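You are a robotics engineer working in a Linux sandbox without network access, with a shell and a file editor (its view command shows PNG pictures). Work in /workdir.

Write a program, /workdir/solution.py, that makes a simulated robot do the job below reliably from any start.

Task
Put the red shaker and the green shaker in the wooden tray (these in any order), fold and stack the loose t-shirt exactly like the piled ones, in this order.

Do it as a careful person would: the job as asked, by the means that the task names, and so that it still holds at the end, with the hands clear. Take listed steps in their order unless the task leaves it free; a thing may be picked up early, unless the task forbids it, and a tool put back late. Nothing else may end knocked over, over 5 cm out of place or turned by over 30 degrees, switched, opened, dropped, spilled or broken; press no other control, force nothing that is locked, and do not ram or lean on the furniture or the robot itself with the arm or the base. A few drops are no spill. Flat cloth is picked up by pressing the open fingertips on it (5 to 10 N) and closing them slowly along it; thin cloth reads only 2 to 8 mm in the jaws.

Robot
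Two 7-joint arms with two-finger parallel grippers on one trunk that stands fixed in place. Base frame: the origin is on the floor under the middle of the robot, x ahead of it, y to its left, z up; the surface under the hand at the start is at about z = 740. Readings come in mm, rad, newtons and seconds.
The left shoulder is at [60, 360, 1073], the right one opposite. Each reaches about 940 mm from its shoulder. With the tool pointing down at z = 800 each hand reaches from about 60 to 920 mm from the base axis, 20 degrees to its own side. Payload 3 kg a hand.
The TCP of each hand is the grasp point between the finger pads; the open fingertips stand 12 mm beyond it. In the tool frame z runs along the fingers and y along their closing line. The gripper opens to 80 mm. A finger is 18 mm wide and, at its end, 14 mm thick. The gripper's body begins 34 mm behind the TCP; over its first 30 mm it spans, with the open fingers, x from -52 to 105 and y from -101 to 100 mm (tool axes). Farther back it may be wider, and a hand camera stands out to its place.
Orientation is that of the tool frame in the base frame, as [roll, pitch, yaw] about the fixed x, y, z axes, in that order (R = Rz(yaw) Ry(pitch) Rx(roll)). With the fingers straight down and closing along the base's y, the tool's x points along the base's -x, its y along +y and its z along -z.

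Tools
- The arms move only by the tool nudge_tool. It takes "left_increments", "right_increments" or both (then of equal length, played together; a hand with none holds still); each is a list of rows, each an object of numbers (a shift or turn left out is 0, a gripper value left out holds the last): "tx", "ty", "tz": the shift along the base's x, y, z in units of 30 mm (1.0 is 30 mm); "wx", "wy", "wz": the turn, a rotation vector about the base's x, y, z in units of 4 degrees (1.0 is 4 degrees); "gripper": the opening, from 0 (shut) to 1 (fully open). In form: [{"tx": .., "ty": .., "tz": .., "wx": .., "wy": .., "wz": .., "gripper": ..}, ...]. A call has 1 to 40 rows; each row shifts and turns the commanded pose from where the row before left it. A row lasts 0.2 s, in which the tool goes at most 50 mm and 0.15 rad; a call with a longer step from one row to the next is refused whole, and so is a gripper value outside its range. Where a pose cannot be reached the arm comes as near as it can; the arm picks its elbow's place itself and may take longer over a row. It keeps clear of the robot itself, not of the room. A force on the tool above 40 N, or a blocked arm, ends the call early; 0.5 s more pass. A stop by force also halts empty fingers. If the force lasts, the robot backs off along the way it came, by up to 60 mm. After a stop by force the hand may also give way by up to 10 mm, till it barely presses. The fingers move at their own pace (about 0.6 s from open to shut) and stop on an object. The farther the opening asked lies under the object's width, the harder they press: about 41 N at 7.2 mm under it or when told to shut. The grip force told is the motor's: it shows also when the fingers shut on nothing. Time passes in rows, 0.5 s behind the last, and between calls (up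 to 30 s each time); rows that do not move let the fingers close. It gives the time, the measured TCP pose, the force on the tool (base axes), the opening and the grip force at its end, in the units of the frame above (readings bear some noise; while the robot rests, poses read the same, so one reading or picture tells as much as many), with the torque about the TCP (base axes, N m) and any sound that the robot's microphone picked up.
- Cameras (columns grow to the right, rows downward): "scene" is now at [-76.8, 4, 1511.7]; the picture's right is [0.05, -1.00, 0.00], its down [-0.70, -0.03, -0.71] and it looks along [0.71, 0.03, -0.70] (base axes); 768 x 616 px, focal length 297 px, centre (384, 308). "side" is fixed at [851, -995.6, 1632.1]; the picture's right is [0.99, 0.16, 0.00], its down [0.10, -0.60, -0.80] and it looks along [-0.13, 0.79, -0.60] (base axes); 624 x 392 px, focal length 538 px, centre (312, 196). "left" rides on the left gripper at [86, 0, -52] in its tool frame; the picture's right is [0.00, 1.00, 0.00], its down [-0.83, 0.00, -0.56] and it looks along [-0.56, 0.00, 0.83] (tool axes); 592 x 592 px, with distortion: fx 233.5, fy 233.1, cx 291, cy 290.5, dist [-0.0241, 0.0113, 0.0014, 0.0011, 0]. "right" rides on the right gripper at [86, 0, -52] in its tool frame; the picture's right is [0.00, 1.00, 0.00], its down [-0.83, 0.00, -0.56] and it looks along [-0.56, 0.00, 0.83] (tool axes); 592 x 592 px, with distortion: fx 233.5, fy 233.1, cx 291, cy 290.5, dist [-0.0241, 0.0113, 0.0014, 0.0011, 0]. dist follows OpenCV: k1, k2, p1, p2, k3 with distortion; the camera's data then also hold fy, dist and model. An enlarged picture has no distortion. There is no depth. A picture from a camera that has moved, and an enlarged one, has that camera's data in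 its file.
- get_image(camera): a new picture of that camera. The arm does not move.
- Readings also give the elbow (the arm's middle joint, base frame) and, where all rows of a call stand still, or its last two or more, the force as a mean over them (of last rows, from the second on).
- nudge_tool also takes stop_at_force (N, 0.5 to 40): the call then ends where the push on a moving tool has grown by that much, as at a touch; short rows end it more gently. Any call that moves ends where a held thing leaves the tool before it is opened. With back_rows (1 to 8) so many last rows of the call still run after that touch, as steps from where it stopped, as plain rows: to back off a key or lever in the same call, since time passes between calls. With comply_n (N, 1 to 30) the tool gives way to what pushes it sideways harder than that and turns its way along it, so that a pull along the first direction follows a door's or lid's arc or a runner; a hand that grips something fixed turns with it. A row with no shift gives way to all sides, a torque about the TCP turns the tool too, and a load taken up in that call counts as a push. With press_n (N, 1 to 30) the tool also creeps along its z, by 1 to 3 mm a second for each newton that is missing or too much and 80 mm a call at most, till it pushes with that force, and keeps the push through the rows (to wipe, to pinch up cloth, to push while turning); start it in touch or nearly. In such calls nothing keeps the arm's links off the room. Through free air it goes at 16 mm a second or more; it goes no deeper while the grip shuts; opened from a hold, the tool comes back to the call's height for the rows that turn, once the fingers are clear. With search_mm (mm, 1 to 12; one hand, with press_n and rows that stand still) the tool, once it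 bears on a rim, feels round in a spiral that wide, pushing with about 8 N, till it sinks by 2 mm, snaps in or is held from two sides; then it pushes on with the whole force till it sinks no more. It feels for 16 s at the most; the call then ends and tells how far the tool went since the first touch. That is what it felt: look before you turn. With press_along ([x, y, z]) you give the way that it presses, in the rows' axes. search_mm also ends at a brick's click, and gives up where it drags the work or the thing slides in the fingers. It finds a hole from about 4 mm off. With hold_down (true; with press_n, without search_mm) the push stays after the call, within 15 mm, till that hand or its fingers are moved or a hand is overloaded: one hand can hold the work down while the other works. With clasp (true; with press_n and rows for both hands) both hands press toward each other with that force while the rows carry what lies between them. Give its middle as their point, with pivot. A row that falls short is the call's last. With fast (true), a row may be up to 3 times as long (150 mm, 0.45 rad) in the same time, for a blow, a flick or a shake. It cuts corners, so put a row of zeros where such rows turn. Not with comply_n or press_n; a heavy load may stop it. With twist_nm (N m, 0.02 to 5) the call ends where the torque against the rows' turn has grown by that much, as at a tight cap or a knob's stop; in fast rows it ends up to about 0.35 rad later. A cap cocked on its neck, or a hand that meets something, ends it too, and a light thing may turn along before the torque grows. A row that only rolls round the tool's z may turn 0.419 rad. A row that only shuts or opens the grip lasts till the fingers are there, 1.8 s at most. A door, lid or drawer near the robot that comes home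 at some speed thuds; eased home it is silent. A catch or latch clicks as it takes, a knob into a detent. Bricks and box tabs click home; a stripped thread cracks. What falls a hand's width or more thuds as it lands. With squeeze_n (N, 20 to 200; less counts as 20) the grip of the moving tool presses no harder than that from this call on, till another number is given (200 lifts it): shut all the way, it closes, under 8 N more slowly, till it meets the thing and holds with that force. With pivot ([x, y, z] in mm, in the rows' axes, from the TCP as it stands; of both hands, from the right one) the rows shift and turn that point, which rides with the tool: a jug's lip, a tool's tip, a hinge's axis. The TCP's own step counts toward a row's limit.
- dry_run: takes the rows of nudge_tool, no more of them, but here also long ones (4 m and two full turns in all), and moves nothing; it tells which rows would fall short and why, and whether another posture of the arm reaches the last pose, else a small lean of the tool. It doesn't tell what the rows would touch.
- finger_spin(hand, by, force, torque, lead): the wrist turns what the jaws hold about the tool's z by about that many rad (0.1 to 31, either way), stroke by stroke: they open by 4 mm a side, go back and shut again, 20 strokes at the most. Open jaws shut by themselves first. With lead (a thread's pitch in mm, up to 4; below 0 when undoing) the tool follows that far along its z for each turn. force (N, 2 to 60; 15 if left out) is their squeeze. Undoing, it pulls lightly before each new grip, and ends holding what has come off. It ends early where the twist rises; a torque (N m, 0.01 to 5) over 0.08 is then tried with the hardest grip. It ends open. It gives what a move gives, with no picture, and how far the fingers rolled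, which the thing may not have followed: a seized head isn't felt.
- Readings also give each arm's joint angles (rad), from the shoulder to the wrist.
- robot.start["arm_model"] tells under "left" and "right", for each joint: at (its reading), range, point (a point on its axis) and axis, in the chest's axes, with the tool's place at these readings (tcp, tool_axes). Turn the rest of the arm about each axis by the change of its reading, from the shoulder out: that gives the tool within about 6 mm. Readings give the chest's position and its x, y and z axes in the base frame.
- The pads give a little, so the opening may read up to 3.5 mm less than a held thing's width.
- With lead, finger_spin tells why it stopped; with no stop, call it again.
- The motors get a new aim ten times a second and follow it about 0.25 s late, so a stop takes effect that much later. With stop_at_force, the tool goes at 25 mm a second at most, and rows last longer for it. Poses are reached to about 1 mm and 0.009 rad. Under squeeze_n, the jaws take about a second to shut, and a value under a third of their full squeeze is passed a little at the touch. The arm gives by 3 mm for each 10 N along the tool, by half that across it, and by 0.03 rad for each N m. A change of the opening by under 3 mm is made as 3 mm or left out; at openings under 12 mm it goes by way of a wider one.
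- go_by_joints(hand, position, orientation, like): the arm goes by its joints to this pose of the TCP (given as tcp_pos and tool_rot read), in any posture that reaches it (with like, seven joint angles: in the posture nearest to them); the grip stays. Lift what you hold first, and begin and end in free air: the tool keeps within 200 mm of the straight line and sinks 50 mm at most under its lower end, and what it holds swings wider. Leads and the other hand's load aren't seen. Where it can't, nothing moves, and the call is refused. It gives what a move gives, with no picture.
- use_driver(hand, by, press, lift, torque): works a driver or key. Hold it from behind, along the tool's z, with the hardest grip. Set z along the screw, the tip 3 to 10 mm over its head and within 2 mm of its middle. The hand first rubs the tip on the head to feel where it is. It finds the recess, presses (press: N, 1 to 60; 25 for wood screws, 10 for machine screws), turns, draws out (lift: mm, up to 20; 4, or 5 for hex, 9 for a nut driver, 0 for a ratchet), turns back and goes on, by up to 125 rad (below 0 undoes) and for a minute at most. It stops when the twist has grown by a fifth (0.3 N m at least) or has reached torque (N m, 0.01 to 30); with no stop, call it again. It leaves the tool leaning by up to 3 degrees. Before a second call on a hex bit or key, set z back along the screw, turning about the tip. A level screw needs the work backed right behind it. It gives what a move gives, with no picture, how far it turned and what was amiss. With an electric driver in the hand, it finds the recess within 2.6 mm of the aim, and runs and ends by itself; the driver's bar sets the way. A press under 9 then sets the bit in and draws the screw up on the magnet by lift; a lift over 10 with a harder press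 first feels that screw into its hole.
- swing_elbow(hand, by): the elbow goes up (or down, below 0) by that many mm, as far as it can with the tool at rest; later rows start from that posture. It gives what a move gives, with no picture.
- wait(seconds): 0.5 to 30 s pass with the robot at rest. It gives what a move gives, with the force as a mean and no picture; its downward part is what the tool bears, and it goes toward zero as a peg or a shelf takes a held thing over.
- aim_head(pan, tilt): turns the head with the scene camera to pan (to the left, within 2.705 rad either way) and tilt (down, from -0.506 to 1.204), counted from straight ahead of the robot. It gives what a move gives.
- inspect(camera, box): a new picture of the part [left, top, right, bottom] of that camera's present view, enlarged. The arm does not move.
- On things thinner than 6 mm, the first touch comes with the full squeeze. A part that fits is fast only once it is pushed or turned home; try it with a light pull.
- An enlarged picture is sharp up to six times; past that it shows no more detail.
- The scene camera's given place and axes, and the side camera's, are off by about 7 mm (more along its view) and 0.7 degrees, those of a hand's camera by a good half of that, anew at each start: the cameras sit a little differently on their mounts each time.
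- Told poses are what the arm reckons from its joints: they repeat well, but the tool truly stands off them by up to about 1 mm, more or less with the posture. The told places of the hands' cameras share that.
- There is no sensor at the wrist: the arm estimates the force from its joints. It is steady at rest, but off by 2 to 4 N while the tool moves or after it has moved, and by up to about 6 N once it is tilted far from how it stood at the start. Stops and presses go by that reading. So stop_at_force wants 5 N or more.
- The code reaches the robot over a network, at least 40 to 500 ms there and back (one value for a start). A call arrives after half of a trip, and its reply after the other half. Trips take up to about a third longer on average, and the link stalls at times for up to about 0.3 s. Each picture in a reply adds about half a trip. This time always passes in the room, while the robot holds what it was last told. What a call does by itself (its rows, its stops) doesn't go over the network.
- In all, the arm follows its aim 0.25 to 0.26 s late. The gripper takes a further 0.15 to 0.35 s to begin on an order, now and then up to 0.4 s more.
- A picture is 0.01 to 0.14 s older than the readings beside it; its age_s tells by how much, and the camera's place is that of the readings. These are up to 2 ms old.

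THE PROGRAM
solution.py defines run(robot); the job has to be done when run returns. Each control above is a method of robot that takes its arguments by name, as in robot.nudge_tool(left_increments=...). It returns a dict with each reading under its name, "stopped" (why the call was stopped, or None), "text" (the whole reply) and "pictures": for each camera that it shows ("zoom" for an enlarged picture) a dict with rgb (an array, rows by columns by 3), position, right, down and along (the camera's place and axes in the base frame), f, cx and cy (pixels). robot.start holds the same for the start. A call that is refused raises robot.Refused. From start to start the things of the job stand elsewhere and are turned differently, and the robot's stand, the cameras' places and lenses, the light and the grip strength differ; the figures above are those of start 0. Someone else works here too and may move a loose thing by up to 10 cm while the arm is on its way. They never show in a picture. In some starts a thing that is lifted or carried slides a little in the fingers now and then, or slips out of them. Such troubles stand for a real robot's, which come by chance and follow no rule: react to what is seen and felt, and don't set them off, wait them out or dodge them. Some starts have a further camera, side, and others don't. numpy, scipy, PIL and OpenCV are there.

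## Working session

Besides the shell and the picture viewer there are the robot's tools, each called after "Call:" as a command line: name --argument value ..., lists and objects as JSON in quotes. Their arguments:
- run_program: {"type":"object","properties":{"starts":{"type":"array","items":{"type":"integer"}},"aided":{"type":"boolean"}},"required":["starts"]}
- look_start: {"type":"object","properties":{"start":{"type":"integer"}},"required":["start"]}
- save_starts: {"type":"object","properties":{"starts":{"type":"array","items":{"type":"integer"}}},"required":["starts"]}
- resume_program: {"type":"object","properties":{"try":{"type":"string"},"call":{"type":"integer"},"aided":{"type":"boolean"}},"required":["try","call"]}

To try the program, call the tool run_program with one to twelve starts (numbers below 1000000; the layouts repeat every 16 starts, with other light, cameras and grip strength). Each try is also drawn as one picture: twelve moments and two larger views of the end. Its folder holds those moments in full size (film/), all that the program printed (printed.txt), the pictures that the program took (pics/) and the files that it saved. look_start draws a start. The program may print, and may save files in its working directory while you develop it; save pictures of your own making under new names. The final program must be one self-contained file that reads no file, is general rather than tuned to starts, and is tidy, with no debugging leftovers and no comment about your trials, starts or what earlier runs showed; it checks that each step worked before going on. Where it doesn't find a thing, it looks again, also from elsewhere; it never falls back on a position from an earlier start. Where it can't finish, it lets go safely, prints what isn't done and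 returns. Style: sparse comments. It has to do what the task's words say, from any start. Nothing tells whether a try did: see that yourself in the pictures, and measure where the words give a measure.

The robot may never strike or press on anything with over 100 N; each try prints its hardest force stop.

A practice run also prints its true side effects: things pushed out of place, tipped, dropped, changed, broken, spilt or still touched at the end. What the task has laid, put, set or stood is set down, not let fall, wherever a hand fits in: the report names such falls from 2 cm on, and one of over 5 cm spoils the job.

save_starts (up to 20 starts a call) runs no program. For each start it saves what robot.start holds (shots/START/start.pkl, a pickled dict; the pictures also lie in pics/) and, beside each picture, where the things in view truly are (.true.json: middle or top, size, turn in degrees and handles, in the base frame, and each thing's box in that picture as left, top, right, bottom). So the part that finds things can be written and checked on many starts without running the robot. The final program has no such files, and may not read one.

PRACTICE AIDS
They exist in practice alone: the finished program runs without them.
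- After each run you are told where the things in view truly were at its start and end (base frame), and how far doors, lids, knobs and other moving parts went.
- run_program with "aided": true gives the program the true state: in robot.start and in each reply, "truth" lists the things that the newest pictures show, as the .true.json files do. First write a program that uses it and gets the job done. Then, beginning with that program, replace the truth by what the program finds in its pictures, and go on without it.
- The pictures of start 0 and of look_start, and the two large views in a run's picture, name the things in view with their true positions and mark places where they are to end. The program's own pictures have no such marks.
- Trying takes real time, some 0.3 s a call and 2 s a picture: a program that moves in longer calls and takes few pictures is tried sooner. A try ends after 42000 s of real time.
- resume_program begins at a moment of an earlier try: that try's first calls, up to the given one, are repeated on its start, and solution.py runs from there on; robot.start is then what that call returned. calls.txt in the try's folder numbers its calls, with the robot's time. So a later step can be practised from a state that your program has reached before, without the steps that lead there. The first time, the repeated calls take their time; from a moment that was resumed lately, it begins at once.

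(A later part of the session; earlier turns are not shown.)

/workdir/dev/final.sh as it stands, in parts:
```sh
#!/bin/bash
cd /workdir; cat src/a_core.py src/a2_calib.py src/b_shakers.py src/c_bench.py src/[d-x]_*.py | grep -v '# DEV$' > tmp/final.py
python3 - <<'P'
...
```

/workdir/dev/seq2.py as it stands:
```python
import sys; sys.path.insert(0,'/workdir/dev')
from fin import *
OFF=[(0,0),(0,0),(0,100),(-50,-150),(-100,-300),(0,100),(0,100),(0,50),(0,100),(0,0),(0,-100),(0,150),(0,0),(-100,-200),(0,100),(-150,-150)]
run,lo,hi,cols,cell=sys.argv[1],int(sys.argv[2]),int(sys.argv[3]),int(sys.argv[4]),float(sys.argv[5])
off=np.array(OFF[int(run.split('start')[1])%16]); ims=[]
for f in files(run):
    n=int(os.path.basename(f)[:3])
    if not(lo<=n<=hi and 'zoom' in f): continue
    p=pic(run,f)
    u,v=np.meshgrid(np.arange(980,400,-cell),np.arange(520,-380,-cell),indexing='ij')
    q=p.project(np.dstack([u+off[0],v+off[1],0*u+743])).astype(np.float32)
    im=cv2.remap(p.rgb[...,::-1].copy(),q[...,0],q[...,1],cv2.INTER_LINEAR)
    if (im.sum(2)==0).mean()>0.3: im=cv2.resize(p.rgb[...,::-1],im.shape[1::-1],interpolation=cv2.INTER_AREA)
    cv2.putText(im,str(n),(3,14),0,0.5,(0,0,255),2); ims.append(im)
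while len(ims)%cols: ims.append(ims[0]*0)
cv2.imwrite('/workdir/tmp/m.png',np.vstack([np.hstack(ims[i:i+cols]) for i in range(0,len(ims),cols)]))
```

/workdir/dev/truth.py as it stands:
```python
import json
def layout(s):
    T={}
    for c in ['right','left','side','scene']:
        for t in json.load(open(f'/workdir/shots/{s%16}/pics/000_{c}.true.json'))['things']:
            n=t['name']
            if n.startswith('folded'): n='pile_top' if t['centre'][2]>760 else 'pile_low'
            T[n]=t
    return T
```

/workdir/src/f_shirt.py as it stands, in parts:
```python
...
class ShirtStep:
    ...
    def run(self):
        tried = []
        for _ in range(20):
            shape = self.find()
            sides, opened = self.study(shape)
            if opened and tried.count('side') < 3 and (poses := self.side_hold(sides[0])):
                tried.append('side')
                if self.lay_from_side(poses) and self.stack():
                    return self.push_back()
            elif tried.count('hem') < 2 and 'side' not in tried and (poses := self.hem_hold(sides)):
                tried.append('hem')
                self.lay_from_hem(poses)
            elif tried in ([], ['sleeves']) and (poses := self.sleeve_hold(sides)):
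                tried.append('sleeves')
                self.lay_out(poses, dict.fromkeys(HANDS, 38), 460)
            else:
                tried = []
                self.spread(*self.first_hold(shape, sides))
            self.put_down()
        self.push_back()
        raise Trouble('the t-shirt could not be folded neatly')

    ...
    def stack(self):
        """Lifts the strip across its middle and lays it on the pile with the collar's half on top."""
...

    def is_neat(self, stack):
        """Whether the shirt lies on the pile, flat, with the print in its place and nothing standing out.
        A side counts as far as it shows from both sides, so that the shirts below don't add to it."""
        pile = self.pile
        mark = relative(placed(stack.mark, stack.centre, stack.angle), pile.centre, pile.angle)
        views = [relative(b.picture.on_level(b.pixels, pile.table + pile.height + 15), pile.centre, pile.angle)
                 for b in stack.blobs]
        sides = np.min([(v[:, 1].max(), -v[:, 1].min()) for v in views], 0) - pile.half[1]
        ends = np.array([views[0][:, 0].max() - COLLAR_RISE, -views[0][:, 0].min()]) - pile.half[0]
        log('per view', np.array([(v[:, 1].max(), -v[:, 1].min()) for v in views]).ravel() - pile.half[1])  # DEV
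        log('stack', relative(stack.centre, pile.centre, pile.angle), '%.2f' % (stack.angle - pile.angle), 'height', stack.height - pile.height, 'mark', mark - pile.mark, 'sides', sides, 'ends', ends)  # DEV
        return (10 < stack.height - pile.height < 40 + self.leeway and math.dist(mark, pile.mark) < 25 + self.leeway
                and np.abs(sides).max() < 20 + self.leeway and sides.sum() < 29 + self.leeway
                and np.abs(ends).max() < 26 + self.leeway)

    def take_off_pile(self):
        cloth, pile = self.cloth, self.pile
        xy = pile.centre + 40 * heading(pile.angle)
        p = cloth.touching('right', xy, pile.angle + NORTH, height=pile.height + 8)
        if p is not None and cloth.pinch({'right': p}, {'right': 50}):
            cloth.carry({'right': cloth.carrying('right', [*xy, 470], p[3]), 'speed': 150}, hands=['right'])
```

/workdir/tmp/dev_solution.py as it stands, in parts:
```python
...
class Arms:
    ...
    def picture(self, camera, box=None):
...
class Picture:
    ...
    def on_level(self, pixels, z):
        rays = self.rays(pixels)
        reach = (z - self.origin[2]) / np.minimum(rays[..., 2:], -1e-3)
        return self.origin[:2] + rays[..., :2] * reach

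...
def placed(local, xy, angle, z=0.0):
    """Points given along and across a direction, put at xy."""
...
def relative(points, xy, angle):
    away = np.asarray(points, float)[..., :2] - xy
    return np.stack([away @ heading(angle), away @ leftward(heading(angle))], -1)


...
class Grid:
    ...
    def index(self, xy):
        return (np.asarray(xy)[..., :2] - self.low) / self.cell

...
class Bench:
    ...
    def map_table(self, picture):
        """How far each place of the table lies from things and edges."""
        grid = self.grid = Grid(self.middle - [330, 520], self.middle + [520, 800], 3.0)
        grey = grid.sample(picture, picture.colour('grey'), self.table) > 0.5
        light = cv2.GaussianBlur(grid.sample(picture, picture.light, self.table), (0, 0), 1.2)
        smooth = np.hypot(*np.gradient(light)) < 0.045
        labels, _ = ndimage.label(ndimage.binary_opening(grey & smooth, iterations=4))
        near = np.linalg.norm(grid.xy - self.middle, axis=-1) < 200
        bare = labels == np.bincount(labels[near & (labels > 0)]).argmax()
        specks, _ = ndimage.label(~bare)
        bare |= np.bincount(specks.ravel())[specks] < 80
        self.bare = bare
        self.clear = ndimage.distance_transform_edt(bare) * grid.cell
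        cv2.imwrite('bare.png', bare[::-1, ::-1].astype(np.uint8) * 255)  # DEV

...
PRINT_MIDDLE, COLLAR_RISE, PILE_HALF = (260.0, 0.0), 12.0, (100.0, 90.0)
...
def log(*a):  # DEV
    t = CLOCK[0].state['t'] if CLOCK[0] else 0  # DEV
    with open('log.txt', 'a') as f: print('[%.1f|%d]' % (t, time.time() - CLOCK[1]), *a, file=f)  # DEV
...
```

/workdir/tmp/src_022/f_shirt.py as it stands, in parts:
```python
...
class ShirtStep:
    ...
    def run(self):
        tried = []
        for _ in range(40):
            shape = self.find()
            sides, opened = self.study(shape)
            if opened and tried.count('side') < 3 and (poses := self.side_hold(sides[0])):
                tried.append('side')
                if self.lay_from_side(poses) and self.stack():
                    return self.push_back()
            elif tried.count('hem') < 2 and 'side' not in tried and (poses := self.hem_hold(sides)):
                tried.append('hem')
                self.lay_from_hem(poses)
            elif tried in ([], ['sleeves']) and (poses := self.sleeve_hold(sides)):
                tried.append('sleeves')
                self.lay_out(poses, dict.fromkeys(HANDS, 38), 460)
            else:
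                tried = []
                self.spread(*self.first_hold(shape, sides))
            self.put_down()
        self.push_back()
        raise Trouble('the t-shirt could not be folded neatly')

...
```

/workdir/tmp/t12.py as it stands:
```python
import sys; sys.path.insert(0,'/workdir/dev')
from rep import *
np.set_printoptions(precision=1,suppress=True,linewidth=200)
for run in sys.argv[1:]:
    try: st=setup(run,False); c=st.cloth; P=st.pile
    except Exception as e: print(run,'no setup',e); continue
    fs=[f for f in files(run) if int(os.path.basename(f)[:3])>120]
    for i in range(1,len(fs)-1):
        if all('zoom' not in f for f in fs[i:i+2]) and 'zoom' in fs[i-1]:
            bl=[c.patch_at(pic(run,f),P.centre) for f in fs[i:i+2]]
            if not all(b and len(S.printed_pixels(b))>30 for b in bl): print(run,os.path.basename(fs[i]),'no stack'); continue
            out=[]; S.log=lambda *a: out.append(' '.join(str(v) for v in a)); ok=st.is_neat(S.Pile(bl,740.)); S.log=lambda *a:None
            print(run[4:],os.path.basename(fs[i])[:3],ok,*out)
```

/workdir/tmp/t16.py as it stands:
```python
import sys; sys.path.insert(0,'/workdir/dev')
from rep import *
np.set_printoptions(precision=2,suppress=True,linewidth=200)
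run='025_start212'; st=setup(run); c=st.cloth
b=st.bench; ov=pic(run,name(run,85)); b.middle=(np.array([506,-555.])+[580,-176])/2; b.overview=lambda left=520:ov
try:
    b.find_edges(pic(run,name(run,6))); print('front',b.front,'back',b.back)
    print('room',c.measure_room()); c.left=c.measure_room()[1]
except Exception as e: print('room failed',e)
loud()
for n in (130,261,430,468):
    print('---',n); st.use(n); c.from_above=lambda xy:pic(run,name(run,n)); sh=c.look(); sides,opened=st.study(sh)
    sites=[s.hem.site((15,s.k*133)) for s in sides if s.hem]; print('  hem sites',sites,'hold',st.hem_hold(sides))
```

View /workdir/tmp/m2.png

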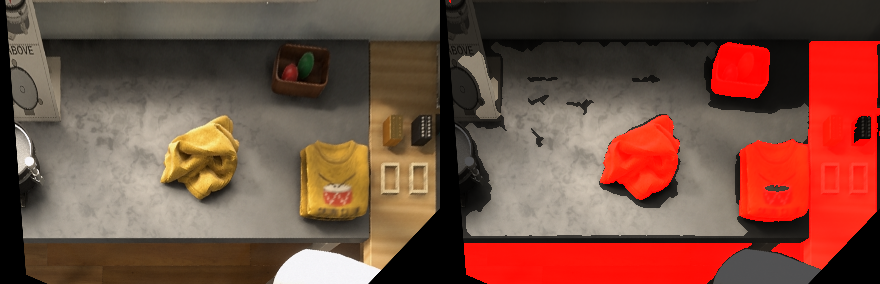

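```bash
cd /workdir; python - <<'P'
p='src/c_bench.py'; s=open(p).read()
old="        bare |= np.bincount(specks.ravel())[specks] < 80\n"; assert old in s
open(p,'w').write(s.replace(old,"        bare |= np.bincount(specks.ravel())[specks] < np.where(grey, 300, 80)\n"))
p='src/f_shirt.py'; s=open(p).read()
a=s.index("    def is_neat(self, stack):"); b=s.index("    def take_off_pile(self):")
s=s[:a]+'''    def is_neat(self, stack):
        """Whether the shirt lies on the pile, flat, with the print in its place and nothing standing out.
        Each side is measured straight from above; to the width counts only what shows in both pictures."""
        pile = self.pile
        mark = relative(placed(stack.mark, stack.centre, stack.angle), pile.centre, pile.angle)
        views = [relative(b.picture.on_level(b.pixels, pile.table + pile.height + 15), pile.centre, pile.angle)
                 for b in stack.blobs]
        beyond = np.array([(v[:, 1].max(), -v[:, 1].min()) for v in views]) - pile.half[1]
        sides, wider = beyond.diagonal(), beyond.min(0).sum()
        ends = np.array([views[0][:, 0].max() - COLLAR_RISE, -views[0][:, 0].min()]) - pile.half[0]
        log('height', stack.height - pile.height, 'mark', mark - pile.mark, 'sides', sides, 'wider %.1f' % wider, 'ends', ends)  # DEV
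        return (10 < stack.height - pile.height < 40 + self.leeway and math.dist(mark, pile.mark) < 25 + self.leeway
                and np.abs(sides).max() < max(21, 18 + self.leeway) and wider < 29 + self.leeway
                and np.abs(ends).max() < 26 + self.leeway)

'''+s[b:]
open(p,'w').write(s.replace("for _ in range(20):","for _ in range(40):"))
P
dev/build.sh; cp solution.py tmp/dev_solution.py
(python tmp/t17.py tmp/m2.png 025_start{212,205,207,208,123,113} 022_start{116,125} 021_start104; python tmp/t16.py | grep -A5 -e '--- 130' -e room | head -12) > tmp/o1.txt 2>&1 & (python tmp/t12.py 025_start{206,208,209,210,213,214} 022_start{114,118} 021_start{102,107}; timeout 100 python dev/mock.py 0 2>&1 | tail -2) > tmp/o2.txt 2>&1; wait; cat tmp/o1.txt tmp/o2.txt
dev/final.sh; grep -nE "DEV|[^.]log\(|pickle|open\(|traceback" solution.py; awk 'length>120' solution.py; cp solution.py tmp/final_026.py; diff tmp/final_023.py solution.py
```

```text
025_start212 left-off 582 room 746 tint there [0.02 0.02 0.03]
025_start205 left-off 582 room 734 tint there [0.02 0.03 0.03]
025_start207 left-off 593 room 750 tint there [0.06 0.06 0.07]
025_start208 left-off 584 room 716 tint there [0.03 0.03 0.04]
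025_start123 left-off 590 room 750 tint there [0.06 0.07 0.07]
025_start113 left-off 592 room 705 tint there [0.02 0.02 0.03]
022_start116 left-off 584 room 749 tint there [0.02 0.03 0.03]
022_start125 left-off 570 room 720 tint there [0.02 0.03 0.04]
021_start104 left-off 586 room 730 tint there [0.05 0.05 0.05]
room (np.float64(-464.27980622730513), np.float64(281.5))
--- 130
   glare 0
   fit any score 938 origin [443.68 -68.93] angle -4 matched 0.57 area 100
   side 1 hem 1 False collar 0.00 0.00 shoulder 0 None
   side -1 hem 1 False collar 0.00 0.00 shoulder 0 None
  hem sites [array([475.77,  49.65]), array([ 443.46, -195.29])] hold {'left': array([476.  ,  51.43, 752.96,  -1.7 ,  -0.02,  -0.15]), 'right': array([ 443.23, -197.07,  752.96,    1.44,    0.02,    0.15])}
start206 174 True height 26.0 mark [5.  6.3] sides [12.2  7.9] wider 16.5 ends [16.3  3. ]
start208 251 False height 27.0 mark [11.5 10.8] sides [26.6  1.9] wider 28.5 ends [31.6  5.6]
start208 439 False height 26.0 mark [8.9 6.4] sides [21.7  2.2] wider 17.4 ends [13.3  8.5]
start209 175 True height 30.0 mark [6.4 1.7] sides [ 7.6 14.4] wider 21.9 ends [15.8  4.9]
start210 261 True height 27.0 mark [ 2.7 -0.8] sides [ 5.8 20.3] wider 25.0 ends [10.9 10.3]
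start213 178 True height 25.0 mark [2.3 0.6] sides [ 7.6 17.3] wider 17.2 ends [16.2  5.9]
start214 201 True height 30.0 mark [14.   0.3] sides [8.9 1.5] wider 10.4 ends [17.   8.2]
start114 191 True height 30.0 mark [13.  -1.1] sides [ 8.9 18.6] wider 27.5 ends [16.3  8.2]
start114 342 True height 32.0 mark [ 9.2 -2.8] sides [ 5.9 20.8] wider 26.8 ends [12.4  8.8]
start118 206 True height 33.0 mark [11.4 -2.2] sides [16.8  9.7] wider 24.7 ends [15.6  6.2]
start118 495 False height 32.0 mark [11.1 -2.8] sides [20.1 22.1] wider 42.2 ends [14.7  9.3]
start118 787 False height 31.0 mark [11.1  7. ] sides [11.5 26.6] wider 38.1 ends [15.5  8.4]
start102 173 False height 29.0 mark [13.1  3.6] sides [ 9.7 30.9] wider 40.6 ends [20.3  4.3]
start102 297 True height 29.0 mark [14.5  6.1] sides [4.9 9.1] wider 14.0 ends [19.7  6.8]
start107 176 True height 31.0 mark [9.4 2.8] sides [ 6.9 19. ] wider 25.9 ends [10.1  9.3]
[242.7|7] pushed back 0.0

670c670
<         bare |= np.bincount(specks.ravel())[specks] < 80
---
>         bare |= np.bincount(specks.ravel())[specks] < np.where(grey, 300, 80)
1356c1356
<         for _ in range(20):
---
>         for _ in range(40):
1679c1679
<         A side counts as far as it shows from both sides, so that the shirts below don't add to it."""
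---
>         Each side is measured straight from above; to the width counts only what shows in both pictures."""
1684c1684,1685
<         sides = np.min([(v[:, 1].max(), -v[:, 1].min()) for v in views], 0) - pile.half[1]
---
>         beyond = np.array([(v[:, 1].max(), -v[:, 1].min()) for v in views]) - pile.half[1]
>         sides, wider = beyond.diagonal(), beyond.min(0).sum()
1687c1688
<                 and np.abs(sides).max() < 20 + self.leeway and sides.sum() < 29 + self.leeway
---
>                 and np.abs(sides).max() < max(21, 18 + self.leeway) and wider < 29 + self.leeway
```

```bash
cd /workdir; sed 's/for _ in range(40):/for _ in range(7):/' tmp/final_026.py > solution.py; diff tmp/final_026.py solution.py; python -m py_compile solution.py
```

```text
1356c1356
<         for _ in range(40):
---
>         for _ in range(7):
```

Call:
run_program --starts '[215,216,217,218]'

```text
start 215: the program ran to its end; ended at 402 s after 146 calls; force stops 0; side effects: none; picture: runs/027_start215/film.png
truly, at the start (base frame, mm): red shaker middle [686.0, -15.0, 760.0], turned 7.0 degrees; shaker tray top [857.0, -125.0, 745.0], turned -73.0 degrees; green shaker middle [519.0, 27.0, 760.0], turned -27.0 degrees; yellow t-shirt middle [756.0, 156.0, 766.0], its own corners (two of the hem, then the upper outer ends) [[773.0, 147.0, 741.0], [746.0, 208.0, 741.0], [728.0, 246.0, 745.0], [814.0, 75.0, 741.0]], the middle of its top edge [769.0, 270.0, 741.0], 24% lying open; folded yellow t-shirt middle [605.0, -183.0, 771.0], turned -89.0 degrees; folded yellow t-shirt middle [615.0, -179.0, 750.0], turned -91.0 degrees; pickup ring middle [625.0, -385.0, 744.0], turned -90.0 degrees; gold pickup middle [760.0, -385.0, 752.0],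 turned -90.0 degrees; pickup ring middle [625.0, -470.0, 744.0], turned -90.0 degrees; black pickup middle [760.0, -470.0, 752.0], turned -90.0 degrees; wooden tray middle [857.0, -125.0, 757.0], turned -73.0 degrees; tension nut middle [599.0, 649.0, 818.0], turned -90.0 degrees
truly, at the end (base frame, mm): red shaker middle [883.0, -145.0, 764.0], turned -55.0 degrees; shaker tray top [857.0, -125.0, 745.0], turned -73.0 degrees; green shaker middle [842.0, -107.0, 764.0], turned 70.0 degrees; yellow t-shirt middle [601.0, -191.0, 795.0], its own corners (two of the hem, then the upper outer ends) [[691.0, -133.0, 787.0], [698.0, -242.0, 785.0], [641.0, -172.0, 788.0], [657.0, -225.0, 803.0]], the middle of its top edge [712.0, -190.0, 783.0], 28% lying open; tension nut middle [599.0, 649.0, 818.0], turned -90.0 degrees

start 216: the program ran to its end; ended at 426 s after 146 calls; force stops 0; side effects: none; picture: runs/027_start216/film.png
truly, at the start (base frame, mm): red shaker middle [591.0, 67.0, 760.0], turned 32.0 degrees; shaker tray top [904.0, -156.0, 745.0], turned -82.0 degrees; green shaker middle [727.0, 46.0, 760.0], turned 9.0 degrees; yellow t-shirt middle [708.0, 271.0, 766.0], its own corners (two of the hem, then the upper outer ends) [[726.0, 265.0, 741.0], [691.0, 322.0, 741.0], [668.0, 357.0, 745.0], [776.0, 200.0, 741.0]], the middle of its top edge [705.0, 386.0, 741.0], 24% lying open; folded yellow t-shirt middle [593.0, -137.0, 771.0], turned -87.0 degrees; folded yellow t-shirt middle [604.0, -132.0, 750.0], turned -90.0 degrees; pickup ring middle [625.0, -335.0, 744.0], turned -90.0 degrees; gold pickup middle [760.0, -335.0, 752.0], turned -90.0 degrees; wooden tray middle [904.0, -156.0, 757.0], turned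 -82.0 degrees; pickup ring middle [625.0, -420.0, 744.0], turned -90.0 degrees; black pickup middle [760.0, -420.0, 752.0], turned -90.0 degrees
truly, at the end (base frame, mm): red shaker middle [895.0, -169.0, 764.0], turned 104.0 degrees; shaker tray top [904.0, -155.0, 745.0], turned -82.0 degrees; green shaker middle [922.0, -124.0, 764.0], turned 87.0 degrees; yellow t-shirt middle [590.0, -143.0, 794.0], its own corners (two of the hem, then the upper outer ends) [[689.0, -72.0, 783.0], [693.0, -197.0, 788.0], [647.0, -140.0, 787.0], [637.0, -189.0, 807.0]], the middle of its top edge [705.0, -128.0, 783.0], 28% lying open; tension nut middle [599.0, 699.0, 818.0], turned -90.0 degrees

start 217: the program ran to its end; ended at 509 s after 174 calls; force stops 0; side effects: none; picture: runs/027_start217/film.png
truly, at the start (base frame, mm): red shaker middle [636.0, -18.0, 760.0], turned 80.0 degrees; shaker tray top [948.0, -215.0, 745.0], turned -89.0 degrees; green shaker middle [563.0, 34.0, 760.0], turned 107.0 degrees; yellow t-shirt middle [699.0, 143.0, 766.0], its own corners (two of the hem, then the upper outer ends) [[714.0, 131.0, 741.0], [699.0, 196.0, 741.0], [689.0, 237.0, 745.0], [740.0, 53.0, 741.0]], the middle of its top edge [733.0, 253.0, 741.0], 23% lying open; folded yellow t-shirt middle [595.0, -228.0, 771.0], turned -85.0 degrees; folded yellow t-shirt middle [607.0, -221.0, 750.0], turned -88.0 degrees; pickup ring middle [625.0, -435.0, 744.0], turned -90.0 degrees; gold pickup middle [760.0, -435.0, 752.0], turned -90.0 degrees
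truly, at the end (base frame, mm): red shaker middle [942.0, -179.0, 764.0], turned 105.0 degrees; shaker tray top [942.0, -214.0, 745.0], turned -88.0 degrees; green shaker middle [933.0, -234.0, 764.0], turned 112.0 degrees; yellow t-shirt middle [594.0, -234.0, 795.0], its own corners (two of the hem, then the upper outer ends) [[687.0, -193.0, 791.0], [701.0, -296.0, 791.0], [654.0, -238.0, 787.0], [648.0, -287.0, 807.0]], the middle of its top edge [703.0, -220.0, 783.0], 27% lying open; tension nut middle [599.0, 599.0, 818.0], turned -90.0 degrees
truly, parts that move: second window handle turns from 0 (shut) to 90 (open) degrees: 0 at the start, 0 to 0 on the way, 0 at the end

start 218: the program ran to its end; ended at 563 s after 231 calls; force stops 0; side effects: none; picture: runs/027_start218/film.png
truly, at the start (base frame, mm): red shaker middle [535.0, -93.0, 760.0], turned -81.0 degrees; shaker tray top [905.0, -243.0, 745.0], turned -94.0 degrees; green shaker middle [611.0, -182.0, 760.0], turned 162.0 degrees; yellow t-shirt middle [724.0, 51.0, 766.0], its own corners (two of the hem, then the upper outer ends) [[739.0, 39.0, 741.0], [726.0, 104.0, 741.0], [717.0, 145.0, 745.0], [762.0, -41.0, 741.0]], the middle of its top edge [762.0, 159.0, 741.0], 24% lying open; folded yellow t-shirt middle [592.0, -344.0, 771.0], turned -89.0 degrees; folded yellow t-shirt middle [602.0, -340.0, 750.0], turned -92.0 degrees; pickup ring middle [625.0, -535.0, 744.0], turned -90.0 degrees; tension nut middle [599.0, 499.0, 818.0], turned -90.0 degrees
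truly, at the end (base frame, mm): red shaker middle [886.0, -267.0, 764.0], turned -97.0 degrees; shaker tray top [905.0, -243.0, 745.0], turned -94.0 degrees; green shaker middle [923.0, -227.0, 764.0], turned -104.0 degrees; yellow t-shirt middle [745.0, 105.0, 753.0], its own corners (two of the hem, then the upper outer ends) [[769.0, -157.0, 757.0], [562.0, 14.0, 753.0], [809.0, 179.0, 759.0], [769.0, 7.0, 741.0]], the middle of its top edge [804.0, 227.0, 762.0], 44% lying open; tension nut middle [599.0, 499.0, 818.0], turned -90.0 degrees; drum hoop middle [660.0, 585.0, 806.0], turned -90.0 degrees
Stopped: the t-shirt could not be folded neatly
Not done: the t-shirt is not folded and stacked.
```

```bash
cd /workdir; cp tmp/final_026.py solution.py; grep -n "in range(40)" solution.py
```

```text
1356:        for _ in range(40):
```

```bash
cd /workdir; cmp solution.py tmp/final_026.py && echo "final = 40-round file"; diff runs/027_start215/solution.py solution.py; python -m py_compile solution.py && echo compiles; grep -nE "DEV|[^.]log\(|pickle|open\(|traceback|imwrite|truth" solution.py; awk 'length>120' solution.py | wc -l; grep -nE '^\s*#' solution.py | grep -v -- '-----'; timeout 100 python dev/fin.py 6 027_start{215,216,217}; cp tmp/m.png tmp/m_fin.png; timeout 100 python dev/seq2.py 027_start218 80 400 6 2.8; cp tmp/m.png tmp/m_218.png
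```

```text
final = 40-round file
1356c1356
<         for _ in range(7):
---
>         for _ in range(40):
compiles
0
229:            # All else in the room is warmer than its grey things, whatever the camera's cast.
809:        # The held shaker hides what lies on the side away from the camera.
842:# One half of the flat shirt: along its axis from the hem, and sideways.
1347:        # Hem and shoulders unroll a little on the way to the pile, so they are folded in further.
1657:        # Lifting towards the collar drags the hem's half along, which keeps its flaps shut.
027_start215 beyond pile: left 1 right 15 collar end 6 fold end -2
027_start216 beyond pile: left 3 right 9 collar end 5 fold end -4
027_start217 beyond pile: left 2 right 15 collar end 8 fold end -7
```

View /workdir/tmp/m_fin.png

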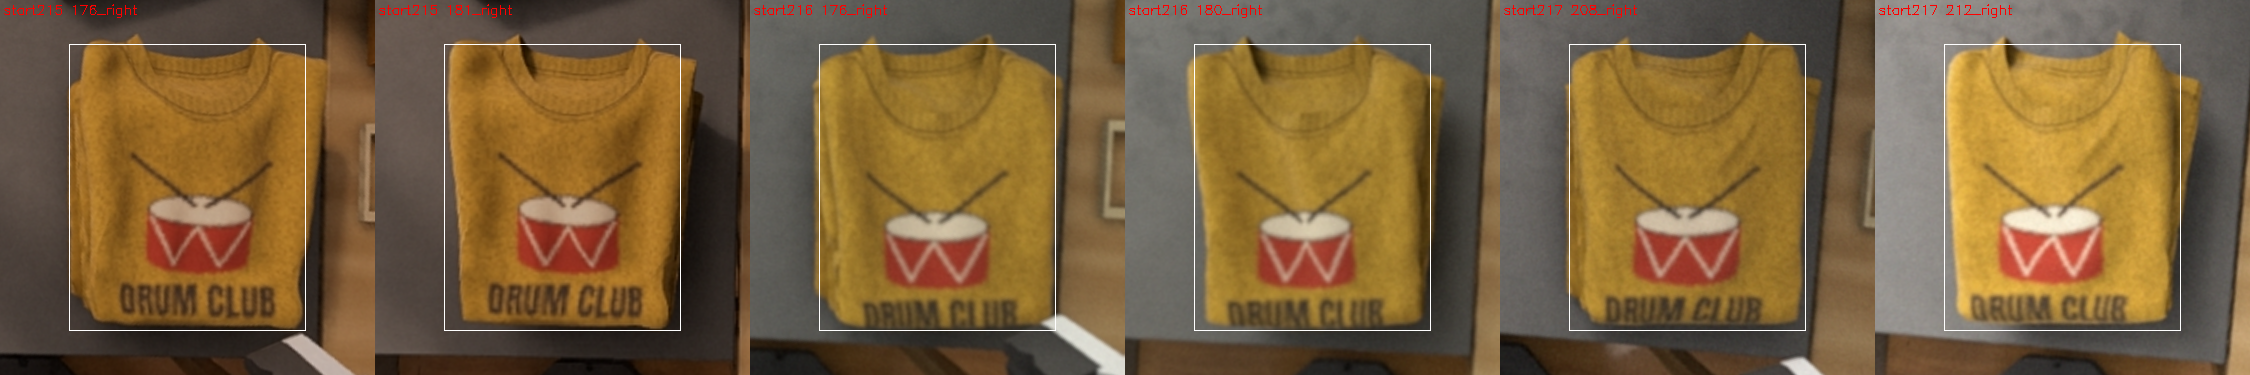

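View /workdir/tmp/m_218.png

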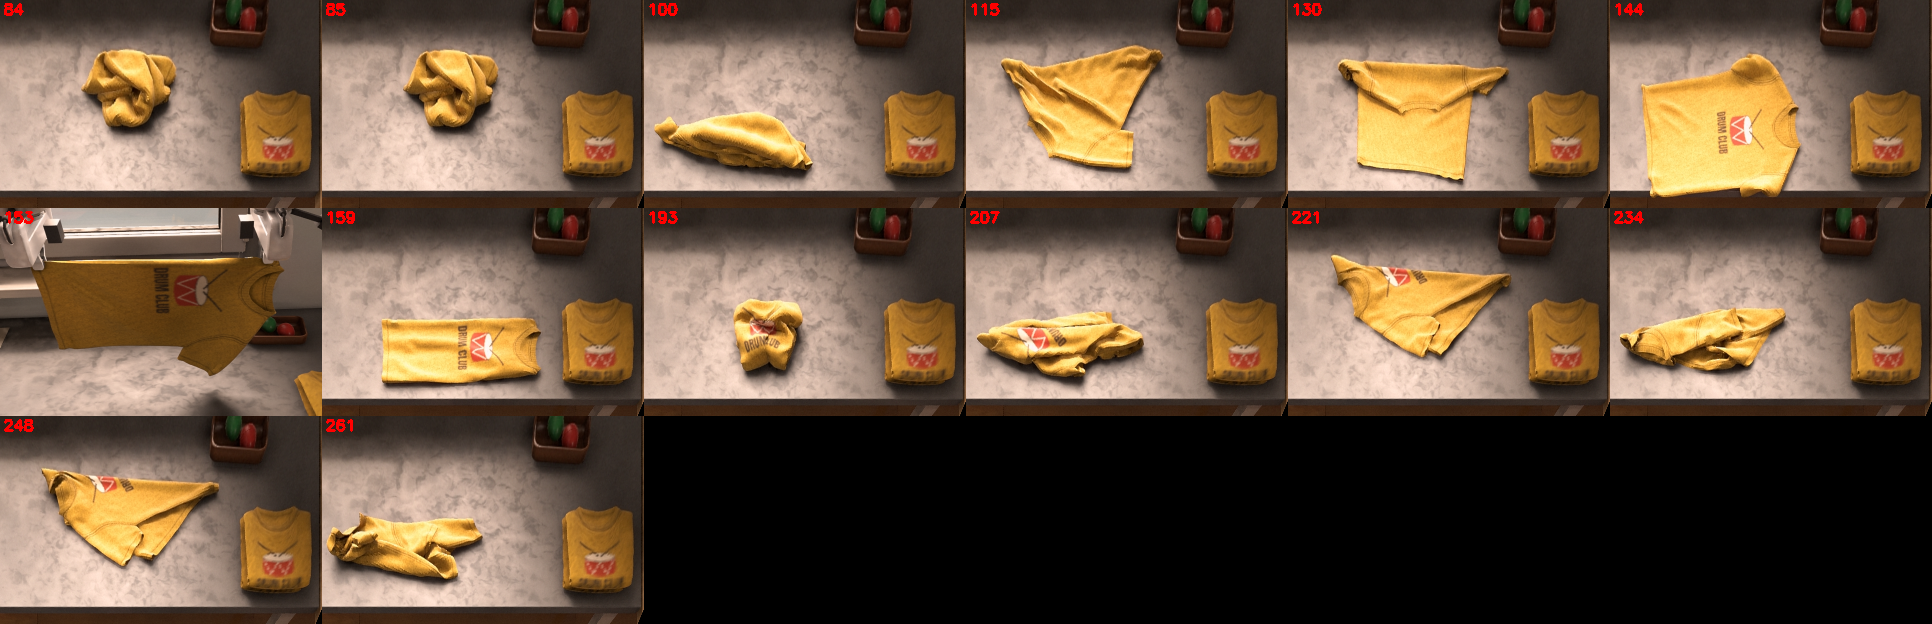

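```bash
cd /workdir; timeout 60 python tmp/t12.py 027_start218; cmp solution.py tmp/final_026.py && echo ok
```

```text
start218 174 False height 28.0 mark [11.1  3.9] sides [15.9 26.9] wider 39.5 ends [11.6  7.6]
ok
```

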